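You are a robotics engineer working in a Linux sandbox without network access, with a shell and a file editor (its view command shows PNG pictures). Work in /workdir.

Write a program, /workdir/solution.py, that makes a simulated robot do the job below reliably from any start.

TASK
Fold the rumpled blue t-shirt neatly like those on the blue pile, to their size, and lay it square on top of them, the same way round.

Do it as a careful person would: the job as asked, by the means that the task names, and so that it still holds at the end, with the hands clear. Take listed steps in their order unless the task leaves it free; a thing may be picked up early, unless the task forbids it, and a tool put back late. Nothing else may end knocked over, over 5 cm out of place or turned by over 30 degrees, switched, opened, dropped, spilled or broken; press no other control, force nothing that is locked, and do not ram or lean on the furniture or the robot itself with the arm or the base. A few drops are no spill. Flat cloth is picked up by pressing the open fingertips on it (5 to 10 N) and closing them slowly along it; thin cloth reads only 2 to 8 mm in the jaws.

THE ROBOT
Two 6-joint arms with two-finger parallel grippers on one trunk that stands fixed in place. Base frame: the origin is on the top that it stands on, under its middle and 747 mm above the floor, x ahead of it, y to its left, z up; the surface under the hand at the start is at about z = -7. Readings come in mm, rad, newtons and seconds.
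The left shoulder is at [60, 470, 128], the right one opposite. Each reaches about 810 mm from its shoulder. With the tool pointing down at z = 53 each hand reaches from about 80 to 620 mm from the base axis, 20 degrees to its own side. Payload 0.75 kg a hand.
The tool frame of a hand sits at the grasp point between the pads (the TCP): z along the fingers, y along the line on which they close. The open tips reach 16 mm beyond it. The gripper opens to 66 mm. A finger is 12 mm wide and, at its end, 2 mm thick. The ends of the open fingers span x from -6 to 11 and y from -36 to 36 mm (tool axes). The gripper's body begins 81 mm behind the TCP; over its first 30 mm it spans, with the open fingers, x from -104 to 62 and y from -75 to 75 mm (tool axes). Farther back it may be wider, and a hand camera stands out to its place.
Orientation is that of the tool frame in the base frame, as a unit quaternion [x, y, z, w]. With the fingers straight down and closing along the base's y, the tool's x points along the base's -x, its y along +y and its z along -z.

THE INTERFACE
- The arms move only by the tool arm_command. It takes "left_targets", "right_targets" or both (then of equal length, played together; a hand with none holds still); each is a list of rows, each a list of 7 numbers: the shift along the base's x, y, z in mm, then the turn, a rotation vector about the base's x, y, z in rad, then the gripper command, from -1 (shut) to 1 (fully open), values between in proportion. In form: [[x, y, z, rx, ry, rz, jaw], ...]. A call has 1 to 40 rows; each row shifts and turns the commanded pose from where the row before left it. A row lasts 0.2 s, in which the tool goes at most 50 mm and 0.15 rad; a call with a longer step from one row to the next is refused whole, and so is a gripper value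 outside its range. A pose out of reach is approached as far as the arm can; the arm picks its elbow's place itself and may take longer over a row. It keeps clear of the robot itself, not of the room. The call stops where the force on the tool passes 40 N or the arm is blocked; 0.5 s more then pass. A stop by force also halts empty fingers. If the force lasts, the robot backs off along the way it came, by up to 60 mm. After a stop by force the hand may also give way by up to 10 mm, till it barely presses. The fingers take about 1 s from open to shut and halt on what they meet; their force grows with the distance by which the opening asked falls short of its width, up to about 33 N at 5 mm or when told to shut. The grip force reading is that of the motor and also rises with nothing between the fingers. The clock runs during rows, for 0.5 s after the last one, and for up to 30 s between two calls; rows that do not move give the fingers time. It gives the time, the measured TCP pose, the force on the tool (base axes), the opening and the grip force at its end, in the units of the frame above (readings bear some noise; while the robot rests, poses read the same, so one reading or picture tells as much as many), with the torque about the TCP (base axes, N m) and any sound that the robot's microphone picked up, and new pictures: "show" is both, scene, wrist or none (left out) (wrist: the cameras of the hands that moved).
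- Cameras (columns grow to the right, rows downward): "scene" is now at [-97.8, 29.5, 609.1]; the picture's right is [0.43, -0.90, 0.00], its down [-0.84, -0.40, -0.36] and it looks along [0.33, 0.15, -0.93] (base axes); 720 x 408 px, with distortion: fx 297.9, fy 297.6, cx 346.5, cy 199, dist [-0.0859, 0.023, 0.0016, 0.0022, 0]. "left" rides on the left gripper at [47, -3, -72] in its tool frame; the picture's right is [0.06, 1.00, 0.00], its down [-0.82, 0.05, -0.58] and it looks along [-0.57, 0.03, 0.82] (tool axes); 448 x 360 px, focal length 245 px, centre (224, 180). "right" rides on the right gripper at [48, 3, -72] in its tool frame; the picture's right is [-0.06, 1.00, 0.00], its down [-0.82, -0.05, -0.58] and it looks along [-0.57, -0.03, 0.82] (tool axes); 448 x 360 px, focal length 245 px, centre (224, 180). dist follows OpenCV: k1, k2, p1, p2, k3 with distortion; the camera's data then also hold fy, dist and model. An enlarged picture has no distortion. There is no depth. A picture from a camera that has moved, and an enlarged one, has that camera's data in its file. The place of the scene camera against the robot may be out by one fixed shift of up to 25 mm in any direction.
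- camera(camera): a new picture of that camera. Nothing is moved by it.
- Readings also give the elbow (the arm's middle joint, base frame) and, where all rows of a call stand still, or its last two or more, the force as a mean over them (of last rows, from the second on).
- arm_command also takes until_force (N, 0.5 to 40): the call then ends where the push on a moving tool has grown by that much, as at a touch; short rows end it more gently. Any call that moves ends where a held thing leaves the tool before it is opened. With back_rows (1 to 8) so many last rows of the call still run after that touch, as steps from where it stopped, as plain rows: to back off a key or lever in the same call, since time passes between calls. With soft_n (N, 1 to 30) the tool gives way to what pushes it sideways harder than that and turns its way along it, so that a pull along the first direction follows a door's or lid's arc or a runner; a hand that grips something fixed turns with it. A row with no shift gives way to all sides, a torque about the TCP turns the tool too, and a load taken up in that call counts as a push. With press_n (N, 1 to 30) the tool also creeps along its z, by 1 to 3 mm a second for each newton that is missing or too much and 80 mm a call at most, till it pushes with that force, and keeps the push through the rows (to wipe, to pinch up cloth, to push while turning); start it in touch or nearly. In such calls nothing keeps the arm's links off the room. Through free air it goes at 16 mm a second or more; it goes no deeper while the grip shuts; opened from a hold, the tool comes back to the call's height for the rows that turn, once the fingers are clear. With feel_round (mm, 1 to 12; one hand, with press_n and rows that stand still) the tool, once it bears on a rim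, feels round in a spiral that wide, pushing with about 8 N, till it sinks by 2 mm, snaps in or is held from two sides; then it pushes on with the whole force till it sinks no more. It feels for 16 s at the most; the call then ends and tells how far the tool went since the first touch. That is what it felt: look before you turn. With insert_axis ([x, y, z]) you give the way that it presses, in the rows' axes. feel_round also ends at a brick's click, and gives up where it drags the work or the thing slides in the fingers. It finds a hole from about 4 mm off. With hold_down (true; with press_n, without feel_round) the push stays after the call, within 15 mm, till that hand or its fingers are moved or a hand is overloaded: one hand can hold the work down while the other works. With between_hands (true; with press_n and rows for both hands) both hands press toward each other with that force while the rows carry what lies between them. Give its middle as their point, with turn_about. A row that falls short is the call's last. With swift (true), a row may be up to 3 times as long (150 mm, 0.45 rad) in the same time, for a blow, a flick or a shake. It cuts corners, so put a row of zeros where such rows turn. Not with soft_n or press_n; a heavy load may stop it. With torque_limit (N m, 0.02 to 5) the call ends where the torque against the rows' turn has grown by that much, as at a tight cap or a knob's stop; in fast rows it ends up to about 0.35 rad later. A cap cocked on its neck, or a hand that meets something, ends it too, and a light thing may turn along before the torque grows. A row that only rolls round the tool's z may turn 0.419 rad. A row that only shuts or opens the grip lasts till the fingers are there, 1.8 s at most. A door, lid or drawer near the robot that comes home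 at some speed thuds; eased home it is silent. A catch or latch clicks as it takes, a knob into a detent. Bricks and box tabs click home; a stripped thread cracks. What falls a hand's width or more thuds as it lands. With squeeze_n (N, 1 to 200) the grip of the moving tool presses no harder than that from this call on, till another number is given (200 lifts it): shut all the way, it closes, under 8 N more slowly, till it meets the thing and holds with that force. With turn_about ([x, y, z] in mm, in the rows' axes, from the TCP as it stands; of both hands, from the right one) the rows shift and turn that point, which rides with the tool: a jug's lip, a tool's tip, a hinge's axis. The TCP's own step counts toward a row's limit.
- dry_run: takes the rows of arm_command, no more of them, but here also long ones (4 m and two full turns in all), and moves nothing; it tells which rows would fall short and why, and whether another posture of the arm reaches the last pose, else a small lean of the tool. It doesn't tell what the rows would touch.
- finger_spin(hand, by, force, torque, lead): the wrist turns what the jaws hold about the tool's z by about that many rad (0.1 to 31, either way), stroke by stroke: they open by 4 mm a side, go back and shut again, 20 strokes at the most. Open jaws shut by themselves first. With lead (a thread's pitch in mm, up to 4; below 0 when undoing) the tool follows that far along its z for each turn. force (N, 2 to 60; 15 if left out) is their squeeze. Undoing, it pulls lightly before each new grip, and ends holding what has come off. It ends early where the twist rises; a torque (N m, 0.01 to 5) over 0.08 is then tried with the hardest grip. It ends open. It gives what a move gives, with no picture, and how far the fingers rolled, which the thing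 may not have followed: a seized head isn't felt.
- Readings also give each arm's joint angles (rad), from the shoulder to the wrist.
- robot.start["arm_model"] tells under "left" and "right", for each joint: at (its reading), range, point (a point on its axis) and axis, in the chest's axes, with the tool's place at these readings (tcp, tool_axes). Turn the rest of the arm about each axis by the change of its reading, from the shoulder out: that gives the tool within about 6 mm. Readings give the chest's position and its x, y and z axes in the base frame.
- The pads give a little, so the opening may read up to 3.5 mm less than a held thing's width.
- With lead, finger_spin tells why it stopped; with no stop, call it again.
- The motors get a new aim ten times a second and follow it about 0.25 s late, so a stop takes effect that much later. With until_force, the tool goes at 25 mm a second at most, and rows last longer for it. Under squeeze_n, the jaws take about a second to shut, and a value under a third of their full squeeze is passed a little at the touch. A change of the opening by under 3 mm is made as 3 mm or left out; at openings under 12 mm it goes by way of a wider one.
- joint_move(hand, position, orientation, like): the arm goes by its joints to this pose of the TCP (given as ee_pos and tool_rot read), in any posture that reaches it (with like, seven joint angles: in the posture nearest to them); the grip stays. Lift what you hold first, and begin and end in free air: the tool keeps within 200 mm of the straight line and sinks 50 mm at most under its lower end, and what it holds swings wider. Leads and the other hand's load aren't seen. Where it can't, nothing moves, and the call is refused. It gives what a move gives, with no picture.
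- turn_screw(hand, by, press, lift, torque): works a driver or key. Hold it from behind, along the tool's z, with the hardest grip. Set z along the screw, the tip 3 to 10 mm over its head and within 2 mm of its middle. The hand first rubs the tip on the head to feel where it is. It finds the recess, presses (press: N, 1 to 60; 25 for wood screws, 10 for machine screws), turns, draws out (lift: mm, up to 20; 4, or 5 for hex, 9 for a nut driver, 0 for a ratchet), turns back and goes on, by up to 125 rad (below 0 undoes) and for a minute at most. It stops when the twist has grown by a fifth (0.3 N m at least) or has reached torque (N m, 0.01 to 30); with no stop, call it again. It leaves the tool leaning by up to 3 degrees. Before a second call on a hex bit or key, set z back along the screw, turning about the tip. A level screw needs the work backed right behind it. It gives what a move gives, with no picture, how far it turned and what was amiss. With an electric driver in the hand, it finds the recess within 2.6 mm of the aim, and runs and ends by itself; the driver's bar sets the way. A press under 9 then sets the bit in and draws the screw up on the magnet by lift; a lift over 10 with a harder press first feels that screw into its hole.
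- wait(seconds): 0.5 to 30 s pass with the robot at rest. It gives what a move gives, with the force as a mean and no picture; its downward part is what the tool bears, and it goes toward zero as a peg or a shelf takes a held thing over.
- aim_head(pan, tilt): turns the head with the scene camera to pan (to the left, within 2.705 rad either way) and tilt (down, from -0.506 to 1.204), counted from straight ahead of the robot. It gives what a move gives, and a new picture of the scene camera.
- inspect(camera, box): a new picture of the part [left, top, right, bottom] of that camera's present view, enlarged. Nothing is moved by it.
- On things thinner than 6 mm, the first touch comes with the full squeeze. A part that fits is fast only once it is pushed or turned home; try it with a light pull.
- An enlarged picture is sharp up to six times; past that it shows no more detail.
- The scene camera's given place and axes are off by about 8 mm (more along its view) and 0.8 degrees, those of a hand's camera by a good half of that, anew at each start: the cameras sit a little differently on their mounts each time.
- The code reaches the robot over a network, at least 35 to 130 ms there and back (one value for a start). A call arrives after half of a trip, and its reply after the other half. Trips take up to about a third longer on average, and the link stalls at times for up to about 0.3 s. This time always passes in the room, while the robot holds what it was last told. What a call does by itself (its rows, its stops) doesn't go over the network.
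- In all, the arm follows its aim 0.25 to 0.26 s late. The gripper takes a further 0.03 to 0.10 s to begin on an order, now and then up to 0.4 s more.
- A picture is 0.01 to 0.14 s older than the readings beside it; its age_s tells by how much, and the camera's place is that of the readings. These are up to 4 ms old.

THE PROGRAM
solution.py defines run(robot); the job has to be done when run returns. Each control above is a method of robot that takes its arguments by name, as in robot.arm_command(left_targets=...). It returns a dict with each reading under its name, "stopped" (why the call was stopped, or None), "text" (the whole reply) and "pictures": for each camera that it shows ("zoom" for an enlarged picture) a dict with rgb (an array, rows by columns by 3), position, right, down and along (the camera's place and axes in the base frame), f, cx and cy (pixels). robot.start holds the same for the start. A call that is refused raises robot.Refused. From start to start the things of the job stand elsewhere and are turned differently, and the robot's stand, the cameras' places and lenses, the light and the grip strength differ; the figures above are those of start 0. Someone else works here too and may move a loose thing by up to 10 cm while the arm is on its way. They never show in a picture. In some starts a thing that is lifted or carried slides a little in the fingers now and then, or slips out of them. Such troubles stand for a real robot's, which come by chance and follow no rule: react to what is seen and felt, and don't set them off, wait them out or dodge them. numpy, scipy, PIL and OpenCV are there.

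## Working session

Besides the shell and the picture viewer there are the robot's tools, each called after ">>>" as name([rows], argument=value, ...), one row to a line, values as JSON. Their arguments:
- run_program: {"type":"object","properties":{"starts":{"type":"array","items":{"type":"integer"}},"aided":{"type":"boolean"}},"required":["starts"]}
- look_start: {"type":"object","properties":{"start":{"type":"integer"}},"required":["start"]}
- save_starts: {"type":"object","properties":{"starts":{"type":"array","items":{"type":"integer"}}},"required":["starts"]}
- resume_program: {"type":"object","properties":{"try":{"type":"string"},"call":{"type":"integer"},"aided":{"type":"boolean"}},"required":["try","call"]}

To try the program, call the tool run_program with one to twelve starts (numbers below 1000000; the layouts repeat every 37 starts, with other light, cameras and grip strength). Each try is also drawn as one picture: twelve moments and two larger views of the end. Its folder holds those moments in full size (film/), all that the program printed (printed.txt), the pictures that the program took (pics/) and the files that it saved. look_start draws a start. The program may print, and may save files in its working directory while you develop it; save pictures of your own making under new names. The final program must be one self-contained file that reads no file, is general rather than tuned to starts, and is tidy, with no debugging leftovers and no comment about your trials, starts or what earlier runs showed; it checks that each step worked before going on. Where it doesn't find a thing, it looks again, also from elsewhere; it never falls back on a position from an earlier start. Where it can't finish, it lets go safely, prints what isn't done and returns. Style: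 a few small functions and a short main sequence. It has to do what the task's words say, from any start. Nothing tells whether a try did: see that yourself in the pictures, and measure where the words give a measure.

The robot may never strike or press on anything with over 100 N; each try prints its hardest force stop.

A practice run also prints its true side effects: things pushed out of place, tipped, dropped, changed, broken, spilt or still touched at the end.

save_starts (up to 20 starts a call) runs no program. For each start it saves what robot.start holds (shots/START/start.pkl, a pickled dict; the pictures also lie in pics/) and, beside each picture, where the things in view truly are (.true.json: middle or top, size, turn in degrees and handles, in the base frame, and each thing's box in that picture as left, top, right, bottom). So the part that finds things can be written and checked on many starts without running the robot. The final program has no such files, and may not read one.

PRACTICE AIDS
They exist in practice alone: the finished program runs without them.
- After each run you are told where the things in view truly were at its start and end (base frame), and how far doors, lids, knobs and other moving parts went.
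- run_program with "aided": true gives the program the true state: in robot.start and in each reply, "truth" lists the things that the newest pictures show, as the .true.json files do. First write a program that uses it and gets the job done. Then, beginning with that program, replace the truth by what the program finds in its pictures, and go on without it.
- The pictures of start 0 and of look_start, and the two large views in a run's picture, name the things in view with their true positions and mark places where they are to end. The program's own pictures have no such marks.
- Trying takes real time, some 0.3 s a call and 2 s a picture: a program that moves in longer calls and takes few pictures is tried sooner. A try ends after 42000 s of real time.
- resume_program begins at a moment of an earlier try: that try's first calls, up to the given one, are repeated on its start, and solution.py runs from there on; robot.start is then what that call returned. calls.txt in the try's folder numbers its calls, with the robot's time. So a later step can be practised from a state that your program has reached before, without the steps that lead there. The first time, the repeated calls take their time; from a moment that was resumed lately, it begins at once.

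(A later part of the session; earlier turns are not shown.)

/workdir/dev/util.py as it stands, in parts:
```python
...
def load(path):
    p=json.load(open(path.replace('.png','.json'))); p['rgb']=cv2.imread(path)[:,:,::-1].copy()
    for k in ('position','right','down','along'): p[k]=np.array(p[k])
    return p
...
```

View /workdir/tmp/a.png

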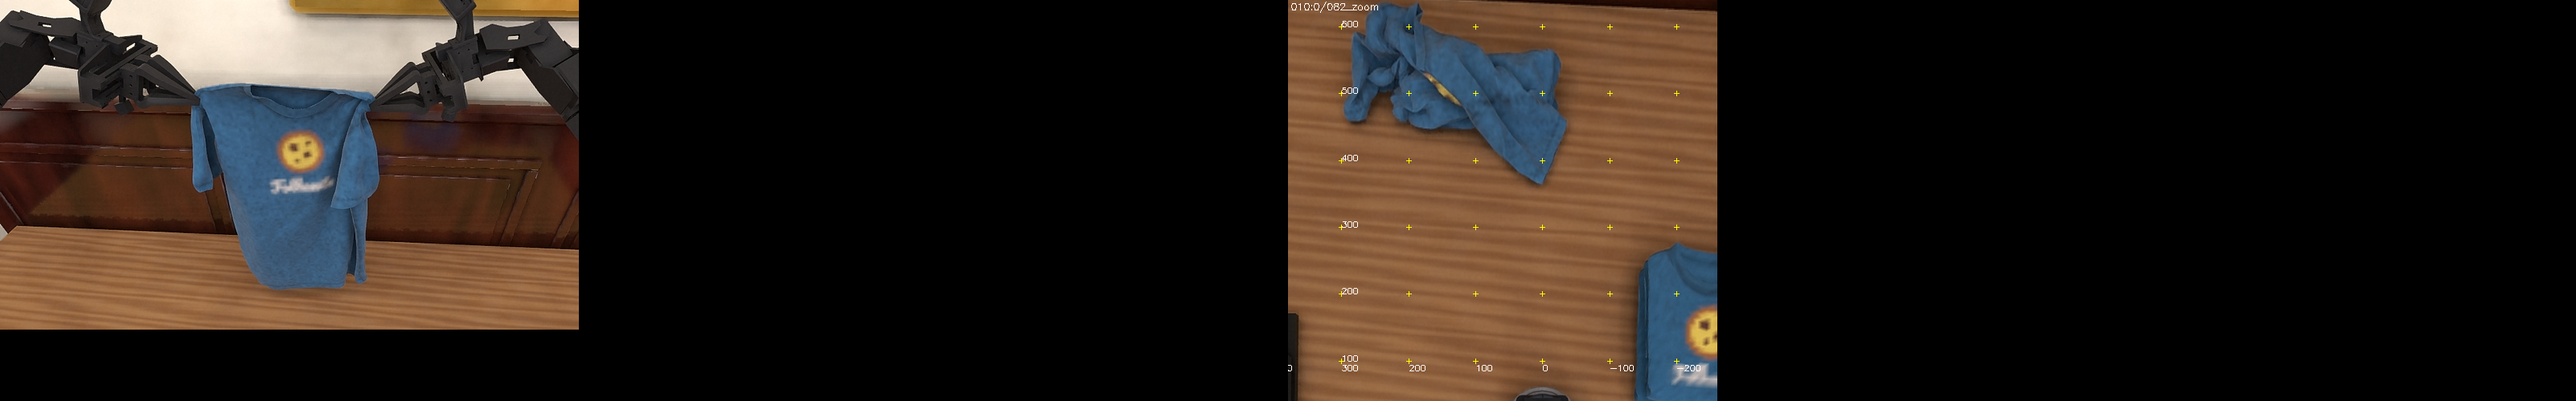

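```bash
cd /workdir && ls dev runs && cat dev/lib0.py && cat dev/e8.py
```

```text
dev:
cal.py
e2.py
e3.py
e4.py
e5.py
e6.py
e7.py
e8.py
lib0.py
show.py
tv.py
util.py

runs:
003_start2
004_start1
004_start2
004_start3
004_start5
005_start0
005_start1
005_start14
005_start21
005_start25
005_start3
005_start5
005_start9
006_start0
006_start1
006_start18
006_start3
007_start0
008_start0
009_start0
010_start0
import numpy as np, time, json, cv2
from scipy.spatial.transform import Rotation as Rot
SHOULDER={'left':np.array([60.,470,128]),'right':np.array([60.,-470,128])}
DOWN=Rot.from_quat([0,1,0,0])
def tool(az,tilt=0,roll=0):
    return Rot.from_euler('z',az,degrees=True)*Rot.from_euler('y',-tilt,degrees=True)*DOWN*Rot.from_euler('z',roll,degrees=True)
def bearing(h,p):
    d=np.asarray(p[:2])-SHOULDER[h][:2]; return np.degrees(np.arctan2(d[1],d[0]))
def jaw(mm): return float(np.clip(mm/33-1,-1,1))
class Rig:
    def __init__(s,robot):
        s.robot=robot; s.now=dict(robot.start); s.t0=time.time()
        if 'left_ee_pos' not in s.now: s.now.update(robot.wait(seconds=0.5))
        s.gap={h:(0 if s.now[h+'_finger_gap']<20 else s.now[h+'_finger_gap']) for h in SHOULDER}
    def pos(s,h): return np.array(s.now[h+'_ee_pos'],float)
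    def rot(s,h): return Rot.from_quat(s.now[h+'_tool_rot'])
    def truth(s):
        for t in s.now.get('truth',[]):
            if 'own_corners' in t: return t
    def log(s,tag,hands=()):
        r=s.now; t=s.truth()
        print(f"{tag} real {time.time()-s.t0:.0f} t {r['time']} {(r['stopped'] or '')[:70]}",*[f"| {h[0]} {r[h+'_ee_pos']} F{r[h+'_force']} gap {r[h+'_finger_gap']} {r[h+'_grasp_force']}" for h in hands], (np.array(t['own_corners']+[t['neck']]).astype(int).tolist(),t['lies_open']) if t else '',file=open('log.txt','a'))
    def move(s,tag='',step=45,turn=0.14,rows=1,gap=None,**kw):
        paths={h:kw.pop(h) for h in SHOULDER if h in kw}
        paths={h:(p if isinstance(p,list) else [p]) for h,p in paths.items()}
        if gap is not None:
            for h in paths: s.gap[h]=gap[h] if isinstance(gap,dict) else gap
        at={h:(s.pos(h),s.rot(h)) for h in paths}; out={h:[] for h in paths}
        for k in range(len(next(iter(paths.values())))):
            d={}
            for h in paths:
                p,R=paths[h][k]; p=at[h][0] if p is None else np.asarray(p,float); R=at[h][1] if R is None else R
                d[h]=np.r_[p-at[h][0],(R*at[h][1].inv()).as_rotvec()]; at[h]=(p,R)
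            n=int(max(rows,*[np.ceil(max(np.linalg.norm(v[:3])/step,np.linalg.norm(v[3:])/turn)) for v in d.values()]))
            for h in paths: out[h]+=[[*map(float,d[h]/n),jaw(s.gap[h])]]*n
        n=len(next(iter(out.values())))
        for i in range(0,n,40):
            s.now.update(s.robot.arm_command(**{h+'_targets':v[i:i+40] for h,v in out.items()},**kw))
        s.log(tag,paths); return s.now
    def grip(s,hands,gaps,**kw):
        s.now.update(s.robot.arm_command(**{h+'_targets':[[0,0,0,0,0,0,jaw(g)] for g in gaps] for h in hands},**kw))
        for h in hands: s.gap[h]=gaps[-1]
        s.log('grip',hands)
    def head(s,pan,tilt):
        s.now.update(s.robot.aim_head(pan=pan,tilt=tilt)); s.log('head')

KEYS={(0.442, 1.201): 0, (-0.199, 1.114): 1, (-0.183, 0.984): 2, (-0.454, 1.063): 3, (0.768, 1.004): 4, (-0.709, 1.07): 5, (-0.951, 1.073): 6, (0.737, 1.122): 7, (-0.323, 0.929): 8, (0.616, 1.084): 9, (-0.37, 1.058): 10, (-0.41, 0.843): 11, (-0.935, 1.119): 12, (-0.072, 1.143): 13, (0.049, 1.021): 14, (0.745, 1.087): 15, (-0.562, 1.07): 16, (-0.183, 1.089): 17, (-1.058, 1.15): 18, (-1.206, 1.187): 19, (-0.204, 1.011): 20, (-0.183, 0.892): 21, (-0.506, 1.026): 22, (-1.058, 1.201): 23, (-0.911, 1.201): 24, (0.246, 0.96): 25, (-0.627, 1.028): 26, (0.794, 1.189): 27, (-0.574, 0.951): 28, (-0.103, 1.201): 29, (-0.592, 1.077): 30, (-0.737, 1.107): 31, (-0.634, 1.108): 32, (0.007, 1.173): 33, (-0.981, 1.201): 34, (-1.066, 1.087): 35, (-0.134, 0.85): 36}
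def layout(robot):
    a=np.array(robot.start['head pan, tilt']); return KEYS[min(KEYS,key=lambda k:np.abs(a-k).sum())]
def project(p, P):
    P=np.asarray(P,float); d=P-np.asarray(p['position'])
    z=d@np.asarray(p['along']); z=np.maximum(z,1e-3)
    x=d@np.asarray(p['right'])/z; y=d@np.asarray(p['down'])/z
    if p.get('dist') is not None:
        k1,k2,p1,p2,k3=p['dist']; r2=np.minimum(x*x+y*y,4)
        k=1+k1*r2+k2*r2**2+k3*r2**3
        x,y=x*k+2*p1*x*y+p2*(r2+2*x*x), y*k+p1*(r2+2*y*y)+2*p2*x*y
    return np.stack([p['cx']+p['f']*x, p['cy']+p.get('fy',p['f'])*y],-1)
def top(p,z=0,x0=-300,x1=700,y0=-900,y1=900,res=3):
    xs=np.arange(x1,x0,-res); ys=np.arange(y1,y0,-res)
    X,Y=np.meshgrid(xs,ys,indexing='ij')
    uv=project(p,np.stack([X,Y,np.full_like(X,z,dtype=float)],-1)).astype(np.float32)
    return cv2.remap(p['rgb'],uv[...,0],uv[...,1],cv2.INTER_LINEAR)

OTHER={'left':'right','right':'left'}
def zoom(robot,cam,pts,pad=0):
    uv=project(cam,pts); lo=uv.min(0)-pad; hi=uv.max(0)+pad
    box=[int(max(lo[0],0)),int(max(lo[1],0)),int(min(hi[0],720)),int(min(hi[1],408))]
    return robot.inspect(camera='scene',box=box)['pictures']['zoom']
from scipy.optimize import least_squares
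from scipy.spatial.transform import Rotation as Rot
from scipy import ndimage as ndi
def ray(p,uv):
    uv=np.asarray(uv,float); x=(uv[...,0]-p['cx'])/p['f']; y=(uv[...,1]-p['cy'])/p.get('fy',p['f'])
    if p.get('dist') is not None:
        q=cv2.undistortPoints(np.stack([x,y],-1).reshape(-1,1,2),np.eye(3),np.array(p['dist'],float)).reshape(uv.shape); x,y=q[...,0],q[...,1]
    return p['along']+x[...,None]*p['right']+y[...,None]*p['down']
def onplane(p,uv,z):
    d=ray(p,uv); return p['position']+d*((z-p['position'][2])/d[...,2])[...,None]
def corrected(p,c):
    A=np.array([p['right'],p['down'],p['along']]); A=Rot.from_rotvec(c[3:]).as_matrix()@A
    return dict(p,position=p['position']+c[:3],right=A[0],down=A[1],along=A[2])
def sample(p,img,P):
    uv=project(p,P).astype(np.float32); return cv2.remap(img,uv[...,0],uv[...,1],cv2.INTER_LINEAR,borderValue=np.nan)
def edges(G):
    xf,yi=G[:2]; P=[];N=[]
    for s in (1,-1):
        for y in np.arange(yi+8,yi+205,6): P.append([xf,s*y,G[2]]); N.append([1,0,0])
        for x in np.arange(xf-8,-130,-6): P.append([x,s*yi,G[2]]); N.append([0,-s,0])
    return np.array(P,float),np.array(N,float)
def calibrate(p,G=(170,360,0)):
    P,N=edges(G); c=np.zeros(6); rgb=p['rgb'].astype(np.float32); wood=rgb[...,0]-rgb[...,2]*0.5
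    for reach in (45,12,8):
        t=np.arange(-reach,reach+.1,.5); q=corrected(p,c)
        S=P[:,None]+N[:,None]*t[None,:,None]
        v=sample(q,wood,S); ok=np.isfinite(v).all(1); v=np.nan_to_num(v)
        gr=ndi.gaussian_filter1d(v,2,axis=1,order=1); k=gr.argmax(1); ok&=gr.max(1)>0.3*np.percentile(gr.max(1)[ok],70)
        uv=project(q,S[np.arange(len(P)),k])[ok]
        def res(c): return np.r_[((onplane(corrected(p,c),uv,G[2])-P[ok])*N[ok]).sum(1), c/np.array([15,15,15,.01,.01,.01])*1.5]
        r=least_squares(res,c,loss='soft_l1' if reach>20 else 'cauchy',f_scale=1.5,x_scale=[15,15,15,.01,.01,.01]); c=r.x
    e=np.abs(r.fun[:-6])
    return c,np.median(e),(e<2).sum()

SG={'left':1,'right':-1}
def pinch(g,spec,z0,gap=30,press=6,high=90):
    """spec: hand -> (xy, R)"""
    tip={h:np.r_[p,z0]-R.apply([2.5,0,16]) for h,(p,R) in spec.items()}
    g.move('above',**{h:[(tip[h]+[0,0,high],spec[h][1]),(tip[h]+[0,0,42],spec[h][1])] for h in spec},gap=gap)
    g.move('down '+str([t.round() for t in tip.values()]),**{h:(tip[h]+[0,0,10],spec[h][1]) for h in spec},step=20)
    gp={h:g.gap[h] for h in spec}
    g.now.update(g.robot.arm_command(**{h+'_targets':[[0,0,0,0,0,0,jaw(gp[h])]]*5 for h in spec},press_n=press,show='wrist')); g.log('press',spec)
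    g.now.update(g.robot.arm_command(**{h+'_targets':[[0,0,0,0,0,0,-1]] for h in spec},show='wrist'))
    for h in spec: g.gap[h]=0
    g.log('shut',spec)
def at(p,z,R): return (np.r_[p,z]-R.apply([2.5,0,16]),R)
def arc(p,q,z0,R,R1=None,k=0.42,end=12,n=6):
    p=np.array(p,float); q=np.array(q,float); d=np.linalg.norm(q-p); out=[]
    w=((R if R1 is None else R1)*R.inv()).as_rotvec()
    for t in np.linspace(0,1,n+1)[1:]:
        out.append(at(p+(q-p)*(1-np.cos(np.pi*t))/2,z0+k*d*np.sin(np.pi*t)+end*t,Rot.from_rotvec(w*t)*R))
    return out
def tipxy(g,h): return (g.pos(h)+g.rot(h).apply([2.5,0,16]))[:2]
def park(g,hands=('left','right'),up=60,**kw):
    g.move('park',**{h:[(g.pos(h)+[0,0,up],None),([330,SG[h]*480,260],tool(0))] for h in hands},**kw)
def look(g,box=[[20,-360,0],[20,380,0],[640,0,0]]):
    cam=g.robot.camera(camera='scene')['pictures']['scene']
    return zoom(g.robot,cam,box)
def run(robot):
    g=Rig(robot); z0=-7
    pinch(g,{'left':([258,168],tool(-90)),'right':([260,-58],tool(90))},z0,high=120)
    P=lambda h,x,z,t,w=236:at([x,90+SG[h]*w/2],z0+z,tool(-SG[h]*90,t))
    g.move('lift',**{h:[P(h,300,200,20),P(h,450,450,70)] for h in OTHER},step=35)
    g.head(0,0.7); robot.inspect(camera='scene',box=[100,40,520,280])
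    g.move('lay',**{h:[P(h,520,420,70),P(h,480,370,55),P(h,250,150,20),P(h,110,25,0),P(h,100,6,0)] for h in OTHER},step=30)
    g.head(0,1.15)
    g.grip(list(OTHER),[20]); park(g,up=110); look(g)
```

```bash
cd /workdir && cat dev/util.py dev/cal.py dev/show.py dev/tv.py; ls runs/010_start0; cat runs/010_start0/calls.txt; cat runs/010_start0/log.txt | tail -40
```

```text
import pickle, json, numpy as np, cv2
def project(p, P):
    P=np.asarray(P,float); d=P-np.asarray(p['position'])
    z=d@np.asarray(p['along']); z=np.maximum(z,1e-3)
    x=d@np.asarray(p['right'])/z; y=d@np.asarray(p['down'])/z
    if p.get('dist') is not None:
        k1,k2,p1,p2,k3=p['dist']; r2=np.minimum(x*x+y*y,4)
        k=1+k1*r2+k2*r2**2+k3*r2**3
        x,y=x*k+2*p1*x*y+p2*(r2+2*x*x), y*k+p1*(r2+2*y*y)+2*p2*x*y
    return np.stack([p['cx']+p['f']*x, p['cy']+p.get('fy',p['f'])*y],-1)
def top(p,z=0,x0=-300,x1=700,y0=-900,y1=900,res=3):
    xs=np.arange(x1,x0,-res); ys=np.arange(y1,y0,-res)
    X,Y=np.meshgrid(xs,ys,indexing='ij')
    uv=project(p,np.stack([X,Y,np.full_like(X,z,dtype=float)],-1)).astype(np.float32)
    return cv2.remap(p['rgb'],uv[...,0],uv[...,1],cv2.INTER_LINEAR)
def load(path):
    p=json.load(open(path.replace('.png','.json'))); p['rgb']=cv2.imread(path)[:,:,::-1].copy()
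    for k in ('position','right','down','along'): p[k]=np.array(p[k])
    return p
def grid(ims,n):
    ims=list(ims)
    h=max(i.shape[0] for i in ims); w=max(i.shape[1] for i in ims)
    ims=[np.pad(i,((0,h-i.shape[0]),(0,w-i.shape[1]),(0,0))) for i in ims]
    while len(ims)%n: ims.append(ims[0]*0)
    return np.vstack([np.hstack(ims[i:i+n]) for i in range(0,len(ims),n)])
def save(path,rgb): cv2.imwrite(path,np.ascontiguousarray(rgb[:,:,::-1]))
from dev.util import *
from scipy.optimize import least_squares
from scipy.spatial.transform import Rotation as Rot
from scipy import ndimage as ndi
def ray(p,uv):
    uv=np.asarray(uv,float); x=(uv[...,0]-p['cx'])/p['f']; y=(uv[...,1]-p['cy'])/p.get('fy',p['f'])
    if p.get('dist') is not None:
        q=cv2.undistortPoints(np.stack([x,y],-1).reshape(-1,1,2),np.eye(3),np.array(p['dist'],float)).reshape(uv.shape); x,y=q[...,0],q[...,1]
    return p['along']+x[...,None]*p['right']+y[...,None]*p['down']
def onplane(p,uv,z):
    d=ray(p,uv); return p['position']+d*((z-p['position'][2])/d[...,2])[...,None]
def corrected(p,c):
    A=np.array([p['right'],p['down'],p['along']]); A=Rot.from_rotvec(c[3:]).as_matrix()@A
    return dict(p,position=p['position']+c[:3],right=A[0],down=A[1],along=A[2])
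def sample(p,img,P):
    uv=project(p,P).astype(np.float32); return cv2.remap(img,uv[...,0],uv[...,1],cv2.INTER_LINEAR,borderValue=np.nan)
def edges(G):
    xf,yi=G[:2]; P=[];N=[]
    for s in (1,-1):
        for y in np.arange(yi+8,yi+205,6): P.append([xf,s*y,G[2]]); N.append([1,0,0])
        for x in np.arange(xf-8,-130,-6): P.append([x,s*yi,G[2]]); N.append([0,-s,0])
    return np.array(P,float),np.array(N,float)
def calibrate(p,G=(170,360,0)):
    P,N=edges(G); c=np.zeros(6); rgb=p['rgb'].astype(np.float32); wood=rgb[...,0]-rgb[...,2]*0.5
    for reach in (45,12,8):
        t=np.arange(-reach,reach+.1,.5); q=corrected(p,c)
        S=P[:,None]+N[:,None]*t[None,:,None]
        v=sample(q,wood,S); ok=np.isfinite(v).all(1); v=np.nan_to_num(v)
        gr=ndi.gaussian_filter1d(v,2,axis=1,order=1); k=gr.argmax(1); ok&=gr.max(1)>0.3*np.percentile(gr.max(1)[ok],70)
        uv=project(q,S[np.arange(len(P)),k])[ok]
        def res(c): return np.r_[((onplane(corrected(p,c),uv,G[2])-P[ok])*N[ok]).sum(1), c/np.array([15,15,15,.01,.01,.01])*1.5]
        r=least_squares(res,c,loss='soft_l1' if reach>20 else 'cauchy',f_scale=1.5,x_scale=[15,15,15,.01,.01,.01]); c=r.x
    e=np.abs(r.fun[:-6])
    return c,np.median(e),(e<2).sum()
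# usage: show.py ncols height path...   (paths relative to runs/, .png optional; globs ok) -> tmp/a.png
import sys,glob,os
sys.path.insert(0,'/workdir')
from dev.util import *
if os.path.exists('tmp/a.png'): os.remove('tmp/a.png')
n,h=int(sys.argv[1]),int(sys.argv[2]); ims=[]
for a in sys.argv[3:]:
    for f in sorted(glob.glob('runs/'+a+('' if a.endswith(('.png','.jpg')) else '.png'))):
        im=cv2.imread(f)[:,:,::-1]; s=h/im.shape[0]
        im=cv2.resize(im,None,fx=s,fy=s,interpolation=cv2.INTER_AREA if s<1 else cv2.INTER_CUBIC)
        cv2.putText(im,f[5:-4].replace('_start',':').replace('pics/',''),(3,12),0,0.4,(255,255,255),1); ims.append(im)
save('tmp/a.png',grid(ims,n))
# usage: tv.py ncols res x0 x1 y0 y1 calibpic pic...  -> tmp/a.png ; rectified views with 100 mm ticks
import sys,glob,os
sys.path.insert(0,'/workdir')
from dev.cal import *
if os.path.exists('tmp/a.png'): os.remove('tmp/a.png')
n=int(sys.argv[1]); res=float(sys.argv[2]); x0,x1,y0,y1=map(int,sys.argv[3:7]); Z=float(os.environ.get('Z',0))
c,e,k=calibrate(load('runs/'+sys.argv[7]+'.png'),(170,364,0)); print(c.round(3),e,k); ims=[]
for a in sys.argv[8:]:
  for f in sorted(glob.glob('runs/'+a+'.png')):
    im=top(corrected(load(f),c),Z,x0,x1,y0,y1,res)
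    for x in range(-200,800,100):
        for y in range(-600,700,100):
            u=(int((y1-y)/res),int((x1-x)/res)); cv2.drawMarker(im,u,(255,255,0),0,6)
            if y==(y1-1)//100*100: cv2.putText(im,str(x),u,0,0.35,(255,255,255))
            if x==x0//100*100+100: cv2.putText(im,str(y),(u[0],u[1]+12),0,0.35,(255,255,255))
    cv2.putText(im,f[5:-4].replace('_start',':').replace('pics/',''),(3,12),0,0.4,(255,255,255),1); ims.append(im)
save('tmp/a.png',grid(ims,n))
calls.txt
film
film.png
log.txt
pics
printed.txt
solution.py
1 1.4 s aim_head
2 3.9 s arm_command
3 5.1 s arm_command
4 7.6 s arm_command
5 11.4 s arm_command
6 13.5 s arm_command
7 15.1 s arm_command
8 16.8 s arm_command
9 18.5 s arm_command
10 21.5 s arm_command
11 23.0 s arm_command
12 25.0 s arm_command
13 26.6 s arm_command
14 29.6 s arm_command
15 30.4 s arm_command
16 31.3 s arm_command
17 32.1 s arm_command
18 33.1 s arm_command
19 34.3 s aim_head
20 37.2 s arm_command
21 38.8 s aim_head
22 43.3 s arm_command
23 45.3 s arm_command
24 48.2 s arm_command
25 51.2 s arm_command
26 52.9 s arm_command
27 54.5 s arm_command
28 61.4 s arm_command
29 65.2 s arm_command
30 66.6 s aim_head
31 68.7 s arm_command
32 74.0 s arm_command
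33 75.3 s aim_head
34 77.0 s arm_command
35 80.5 s arm_command
36 80.7 s camera
37 80.8 s inspect
38 84.0 s arm_command
39 85.2 s arm_command
40 86.8 s arm_command
41 88.1 s arm_command
42 90.2 s arm_command
43 90.3 s camera
44 90.5 s inspect
45 92.6 s arm_command
46 95.5 s arm_command
47 98.9 s arm_command
48 100.2 s arm_command
49 101.9 s arm_command
50 107.6 s arm_command
51 111.5 s arm_command
52 112.9 s aim_head
53 113.0 s inspect
54 114.1 s arm_command
55 115.5 s aim_head
56 117.4 s arm_command
57 118.3 s arm_command
58 118.4 s camera
59 118.6 s inspect
above real 2 t 98.9  | l [261.3, 167.2, 61.2] F[1.0, 0.0, 4.6] gap 30.0 0.1 | r [261.2, -58.4, 61.2] F[2.0, 2.8, 4.1] gap 30.3 0.1 ([[562, 215, 18], [566, -81, 1], [282, -170, -6], [302, 298, 1], [227, 49, -6]], 0.8)
down [array([258., 166.,   9.]), array([260., -56.,   9.])] real 5 t 100.2  | l [255.2, 167.5, 16.7] F[0.4, 6.8, 3.2] gap 30.0 0.1 | r [260.6, -55.5, 16.0] F[1.0, -6.0, 3.6] gap 30.3 0.1 ([[562, 215, 18], [566, -81, 1], [282, -170, -6], [302, 298, 1], [227, 49, -6]], 0.8)
press real 14 t 101.9  | l [255.5, 167.5, 9.9] F[-1.8, 11.4, 18.5] gap 29.2 0.0 | r [262.0, -54.3, 9.9] F[1.3, -7.4, 17.6] gap 30.0 0.0 ([[562, 215, 18], [566, -81, 1], [282, -170, -6], [302, 298, 1], [227, 49, -6]], 0.8)
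shut real 53 t 107.6  | l [257.7, 166.5, 10.1] F[1.6, 7.2, 10.6] gap 3.0 8.9 | r [263.9, -54.0, 10.0] F[3.2, -2.9, 15.5] gap 2.2 32.6 ([[562, 215, 18], [566, -81, 1], [279, -173, -6], [289, 298, -3], [233, 45, 3]], 0.79)
lift real 76 t 111.5  | l [447.0, 216.4, 441.1] F[-12.1, -0.4, -8.6] gap 2.6 7.6 | r [447.2, -38.1, 433.9] F[-14.3, -5.0, -9.3] gap 1.9 33.2 ([[524, 192, 60], [484, -31, 51], [448, -42, 290], [415, 225, 313], [432, 74, 458]], 0.15)
head real 84 t 112.9  ([[506, 193, 57], [463, -27, 50], [442, -41, 290], [413, 227, 313], [432, 74, 458]], 0.13)
lay real 90 t 114.1  | l [493.8, 218.7, 427.7] F[-14.4, -1.3, -9.4] gap 2.6 8.2 | r [470.4, -38.8, 428.3] F[-4.7, 1.2, -1.1] gap 1.9 33.5 ([[542, 190, 42], [495, -43, 43], [466, -46, 284], [462, 239, 300], [465, 77, 447]], 0.14)
head real 98 t 115.5  ([[547, 185, 42], [482, -34, 42], [464, -44, 283], [461, 232, 299], [465, 76, 447]], 0.13)
grip real 109 t 117.4  | l [496.2, 222.1, 428.1] F[-11.0, 0.1, -6.3] gap 19.6 0.1 | r [469.1, -38.7, 429.3] F[-3.7, -1.8, -1.7] gap 20.0 0.0 ([[557, 200, -6], [485, -19, -2], [363, 12, 0], [462, 287, 1], [535, 172, 61]], 0.26)
park real 114 t 118.3  | l [498.1, 222.1, 463.8] F[-13.2, 1.4, -10.0] gap 19.6 0.1 | r [469.1, -38.6, 429.3] F[-3.5, -0.8, -2.2] gap 20.0 0.0 ([[557, 200, -6], [485, -19, -2], [363, 12, -1], [462, 287, 1], [535, 172, 61]], 0.26)
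```

```bash
cd /workdir && python3 -c "
import pickle,json
s=pickle.load(open('shots/0/start.pkl','rb'))
print(s.keys())
print(json.dumps(s['arm_model'])[:2500])
print(s['text'][:1500])
"; cat shots/0/pics/*scene.true.json | head -c 2500; cat dev/e6.py dev/e7.py | head -80
```

```text
dict_keys(['stopped', 'text', 'time', 'left_ee_pos', 'left_tool_rot', 'left_force', 'left_wrist_torque', 'left_finger_gap', 'left_grasp_force', 'left_joint angles', 'left_elbow', 'right_ee_pos', 'right_tool_rot', 'right_force', 'right_wrist_torque', 'right_finger_gap', 'right_grasp_force', 'right_joint angles', 'right_elbow', 'chest position', 'chest axes', 'head pan, tilt', 'pictures', 'arm_model'])
{"left": {"at": [0.43563, -0.36896, 0.0, 1.7469, -0.00087, 1.77064, 0.43284], "range": [[-3.05433, 3.05433], [-1.81514, 1.22173], [0.0, 0.0], [0.03491, 3.10669], [-3.05433, 3.05433], [-1.8326, 2.19911], [-3.05433, 3.05433]], "point": [[60.0, 470.0, -48.0], [60.0, 470.0, 0.0], [60.0, 470.0, 0.0], [12.3, 492.2, 301.3], [190.2, 409.4, 339.7], [279.2, 368.0, 358.8], [278.6, 368.4, 254.1]], "axis": [[0.0, 0.0, -1.0], [0.422, 0.9066, 0.0], [0.0, 0.0, 0.0], [0.422, 0.9066, 0.0], [-0.8898, 0.4142, -0.1917], [0.4219, 0.9067, 0.0009], [0.0059, -0.0037, 1.0]], "slides": [false, false, false, false, false, false, false], "tcp": [278.1, 368.7, 159.1], "tool_axes": [[-1.0, 0.0018, 0.0051], [0.0019, 1.0, 0.0037], [-0.0051, 0.0037, -1.0]]}, "right": {"at": [0.00209, -0.06807, 0.0, 1.73206, -0.00192, 1.48981, -0.00367], "range": [[-3.05433, 3.05433], [-1.81514, 1.22173], [0.0, 0.0], [0.03491, 3.10669], [-3.05433, 3.05433], [-1.8326, 2.19911], [-3.05433, 3.05433]], "point": [[60.0, -470.0, -48.0], [60.0, -470.0, 0.0], [60.0, -470.0, 0.0], [99.0, -469.9, 303.4], [298.2, -469.5, 284.8], [397.7, -469.3, 275.5], [396.4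, -469.5, 170.7]], "axis": [[0.0, 0.0, 1.0], [-0.0021, 1.0, 0.0], [0.0, 0.0, 0.0], [-0.0021, 1.0, 0.0], [0.9957, 0.0021, -0.0931], [-0.0023, 1.0, -0.0018], [-0.0122, -0.0019, -0.9999]], "slides": [false, false, false, false, false, false, false], "tcp": [395.4, -469.7, 75.7], "tool_axes": [[-0.9999, -0.0051, 0.0114], [-0.0051, 1.0, -0.0018], [-0.0114, -0.0019, -0.9999]]}}
time: 0.0
left_ee_pos: [278.1, 368.9, 287.1]
left_tool_rot: [0.001, 1.0, 0.002, -0.003]
left_force: [-0.8, 0.3, 0.3]
left_wrist_torque: [0.04, 0.01, 0.05]
left_finger_gap: 65.9
left_grasp_force: 0.1
left_joint angles: [0.436, -0.368, 0.0, 1.747, -0.002, 1.77, 0.433]
left_elbow: [12.0, 491.9, 429.0]
right_ee_pos: [395.3, -469.6, 203.8]
right_tool_rot: [-0.003, 1.0, -0.001, -0.006]
right_force: [0.1, 0.1, -0.2]
right_wrist_torque: [0.05, 0.03, 0.01]
right_finger_gap: 65.9
right_grasp_force: 0.0
right_joint angles: [0.002, -0.068, 0.0, 1.731, -0.002, 1.491, -0.003]
right_elbow: [99.1, -470.0, 431.1]
chest position: [-0.1, 0.1, 128.2]
chest axes: [[1.0, 0.0, 0.0], [0.0, 1.0, 0.0], [0.0, 0.0, 1.0]]
head pan, tilt: [0.442, 1.201]
{"time_s": 0.0, "things": [{"name": "rumpled blue t-shirt", "centre": [189.0, 171.0, 18.0], "corners": [[110.0, 109.0, 24.0], [264.0, 58.0, 0.0], [249.0, 269.0, 0.0], [90.0, 232.0, -2.0]], "top_z": 66.0, "own_corners": [[205.0, 160.0, -6.0], [186.0, 224.0, -6.0], [173.0, 264.0, -2.0], [236.0, 83.0, -6.0]], "lies_open": 0.24, "neck": [217.0, 282.0, -6.0], "box": [291, 122, 406, 204]}, {"name": "folded blue t-shirt", "centre": [135.0, -229.0, 45.0], "size": [189.0, 229.0, 21.0], "yaw": -93.0, "tilt": 0, "foot_top_z": [34.0, 55.0], "box": [463, 197, 575, 330]}, {"name": "folded blue t-shirt", "centre": [148.0, -231.0, 23.0], "size": [189.0, 229.0, 21.0], "yaw": -92.0, "tilt": 0, "foot_top_z":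 [11.0, 36.0], "box": [461, 199, 491, 298]}, {"name": "folded blue t-shirt", "centre": [139.0, -227.0, 3.0], "size": [189.0, 229.0, 21.0], "yaw": -94.0, "tilt": 0, "foot_top_z": [-10.0, 15.0], "box": [452, 203, 533, 328]}]}def run(robot):
    g=Rig(robot); z0=-7
    pinch(g,{'left':([152,200],tool(-90)),'right':([147,-86],tool(90))},z0,high=110)
    P=lambda h,x,z,t,w=288:([x,70+SG[h]*w/2,z],tool(-SG[h]*90,t))
    g.move('lift',**{h:[P(h,200,200,20),P(h,280,520,60)] for h in OTHER},step=35,show='both')
    g.head(0,0.75)
    g.move('in',**{h:[P(h,110,490,60),P(h,110,450,55)] for h in OTHER},step=35,show='scene')
    g.move('lay',**{h:[P(h,200,370,45),P(h,440,130,30),P(h,570,25,30)] for h in OTHER},step=30)
    g.head(0,1.15)
    look(g)
def run(robot):
    g=Rig(robot); z0=-7
    g.grip(list(OTHER),[30]); park(g); look(g)
    c=np.array(g.truth()['own_corners'])
    pinch(g,{'left':(c[3,:2]+[0,-4],tool(0)),'right':([272,-91],tool(0))},z0,high=120)
    g.move('stretch',left=[at(tipxy(g,'left'),z0+25,tool(0)),at([310,66+235],z0+15,tool(0))],right=[at(tipxy(g,'right'),z0+25,tool(0)),at([315,66-235],z0+15,tool(0))],step=20)
    look(g)
    g.grip(list(OTHER),[30]); park(g,up=110); look(g)
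```

View /workdir/runs/010_start0/film.png

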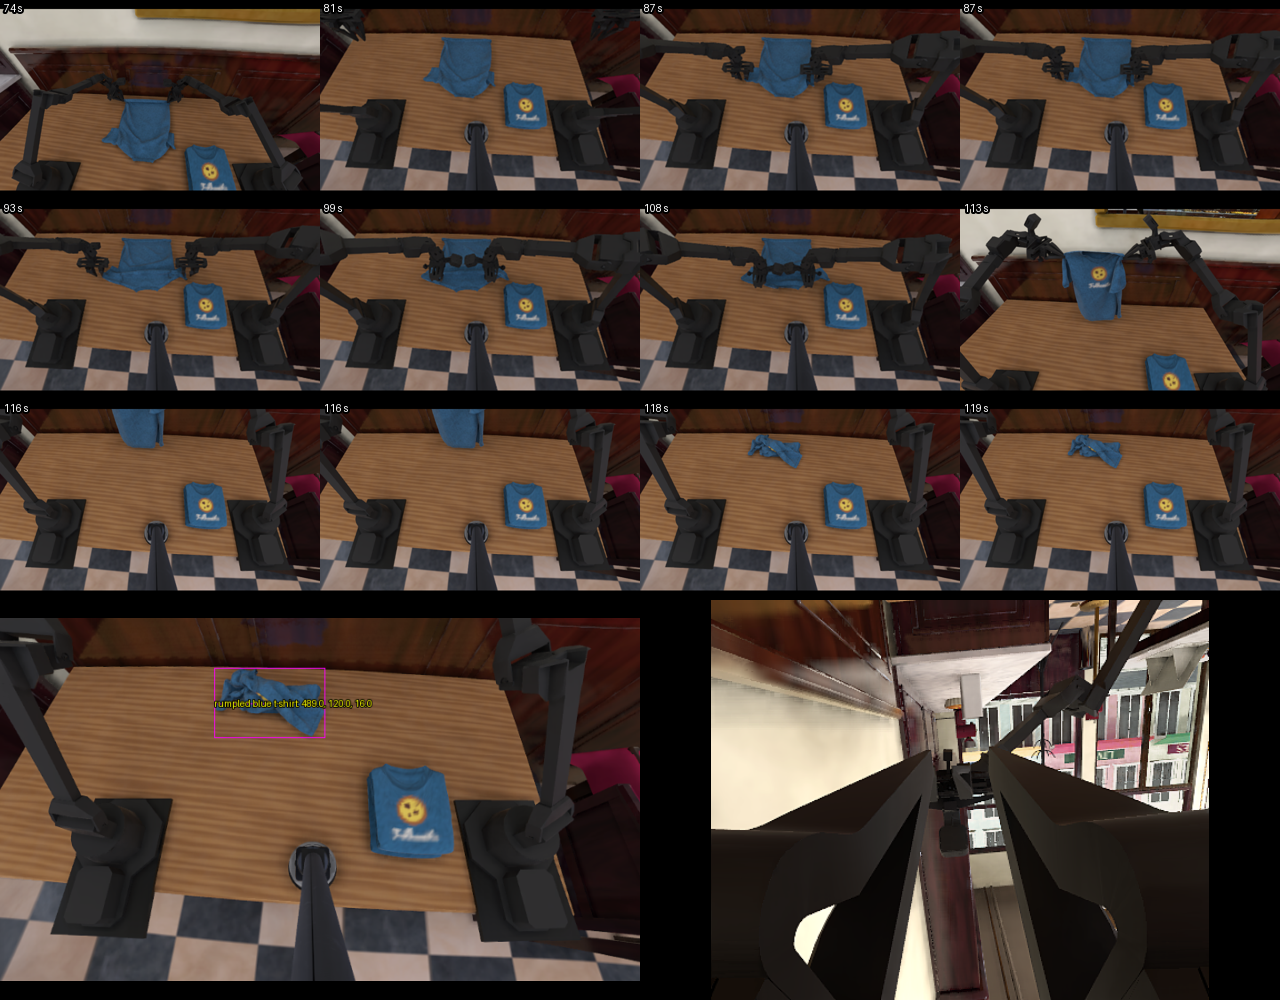

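```bash
cd /workdir
ls tmp; python3 -c "
import json,glob
for s in range(37):
    f=glob.glob(f'shots/{s}/pics/*scene.true.json')[0]
    T=json.load(open(f))['things']
    h=[t for t in T if 'own_corners' in t]; p=sorted([t for t in T if 'size' in t and 'folded' in t['name']],key=lambda t:-t['centre'][2])
    print(s,h[0]['centre'][:2] if h else None,p[0]['centre'] if p else None,p[0]['yaw'] if p else None,[t['name'] for t in T if 'shirt' not in t['name']])
"; tail -3 runs/007_start0/log.txt; sed -n 19,30p runs/007_start0/calls.txt; ls runs/007_start0/pics
```

```text
a.png
starts0.png
starts18.png
starts27.png
starts9.png
0 [189.0, 171.0] [135.0, -229.0, 45.0] -93.0 []
1 [290.0, -128.0] [255.0, 279.0, 49.0] 90.0 []
2 [200.0, -207.0] [184.0, 232.0, 51.0] 87.0 []
3 [228.0, -202.0] [240.0, 218.0, 52.0] 91.0 []
4 [179.0, 192.0] [138.0, -195.0, 46.0] -94.0 []
5 [262.0, -199.0] [203.0, 244.0, 43.0] 94.0 []
6 [147.0, -170.0] [137.0, 192.0, 48.0] 92.0 []
7 [182.0, 146.0] [121.0, -224.0, 47.0] -96.0 []
8 [295.0, -241.0] [176.0, 163.0, 45.0] 96.0 []
9 [225.0, 192.0] [160.0, -225.0, 50.0] -94.0 []
10 [165.0, -198.0] [198.0, 261.0, 45.0] 90.0 []
11 [253.0, -268.0] [204.0, 158.0, 47.0] 92.0 []
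12 [153.0, -241.0] [155.0, 195.0, 50.0] 84.0 []
13 [238.0, -104.0] [172.0, 247.0, 45.0] 93.0 []
14 [255.0, -147.0] [257.0, 242.0, 50.0] 84.0 []
15 [161.0, 225.0] [179.0, -178.0, 50.0] -83.0 []
16 [224.0, -90.0] [175.0, 239.0, 47.0] 91.0 []
17 [283.0, -221.0] [209.0, 201.0, 48.0] 95.0 []
18 [36.0, -176.0] None None []
19 [58.0, -216.0] [49.0, 183.0, 44.0] 93.0 []
20 [240.0, -166.0] [168.0, 249.0, 44.0] 91.0 []
21 [279.0, -72.0] [237.0, 298.0, 43.0] 93.0 []
22 [235.0, -209.0] [202.0, 172.0, 47.0] 90.0 []
23 [126.0, -220.0] [114.0, 224.0, 46.0] 96.0 []
24 [70.0, -185.0] [77.0, 239.0, 43.0] 92.0 []
25 [224.0, -83.0] [268.0, 308.0, 42.0] 89.0 []
26 [246.0, -270.0] [188.0, 191.0, 51.0] 91.0 []
27 [101.0, 208.0] [124.0, -239.0, 51.0] -91.0 []
28 [199.0, -179.0] [199.0, 168.0, 48.0] 93.0 []
29 [206.0, -161.0] [241.0, 240.0, 45.0] 90.0 []
30 [211.0, -172.0] [188.0, 239.0, 50.0] 89.0 []
31 [147.0, -218.0] [229.0, 207.0, 44.0] 84.0 []
32 [201.0, -236.0] [122.0, 195.0, 44.0] 95.0 []
33 [286.0, -161.0] [216.0, 239.0, 44.0] 94.0 []
34 [179.0, -214.0] [233.0, 211.0, 50.0] 85.0 []
35 [107.0, -203.0] None None []
36 [262.0, -180.0] [210.0, 226.0, 45.0] 89.0 []
lay real 61 t 43.3  | l [415.9, 304.7, 23.5] F[-6.6, -0.1, 2.5] gap 2.2 33.1 | r [419.4, -191.5, 25.7] F[-7.8, -1.9, 2.1] gap 0.4 33.3 ([[139, 210, -6], [142, -91, -3], [413, -202, 25], [415, 304, 11], [363, 55, -1]], 0.71)
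grip real 73 t 45.3  | l [418.4, 305.8, 22.9] F[-7.5, 2.5, 2.3] gap 40.3 0.2 | r [419.8, -190.2, 25.6] F[2.0, 2.6, 0.6] gap 39.6 0.1 ([[143, 212, -6], [140, -91, -5], [419, -205, 7], [436, 288, 4], [361, 44, -1]], 0.76)
up real 80 t 48.2  | l [337.7, 477.0, 252.3] F[1.5, 0.2, -4.9] gap 40.3 0.0 | r [340.3, -478.8, 257.1] F[0.4, 0.3, -6.4] gap 39.6 0.0 ([[143, 212, -6], [140, -91, -5], [419, -205, 7], [436, 288, 4], [361, 44, -1]], 0.76)
19 34.3 s aim_head
20 37.2 s arm_command
21 38.8 s aim_head
22 43.3 s arm_command
23 45.3 s arm_command
24 48.2 s arm_command
25 48.3 s inspect
025_scene.json
025_scene.png
027_scene.json
027_scene.png
028_scene.json
028_scene.png
030_scene.json
030_scene.png
031_zoom.json
031_zoom.png
```

```bash
cd /workdir && Z=-4 python3 dev/tv.py 1 1 50 600 -300 400 007_start0/pics/030_scene 007_start0/pics/031_zoom
```

```text
[ 2.3440e+00  1.5264e+01  9.6560e+00  2.1000e-02 -4.0000e-03  6.0000e-03] 0.07524865816816373 159
```

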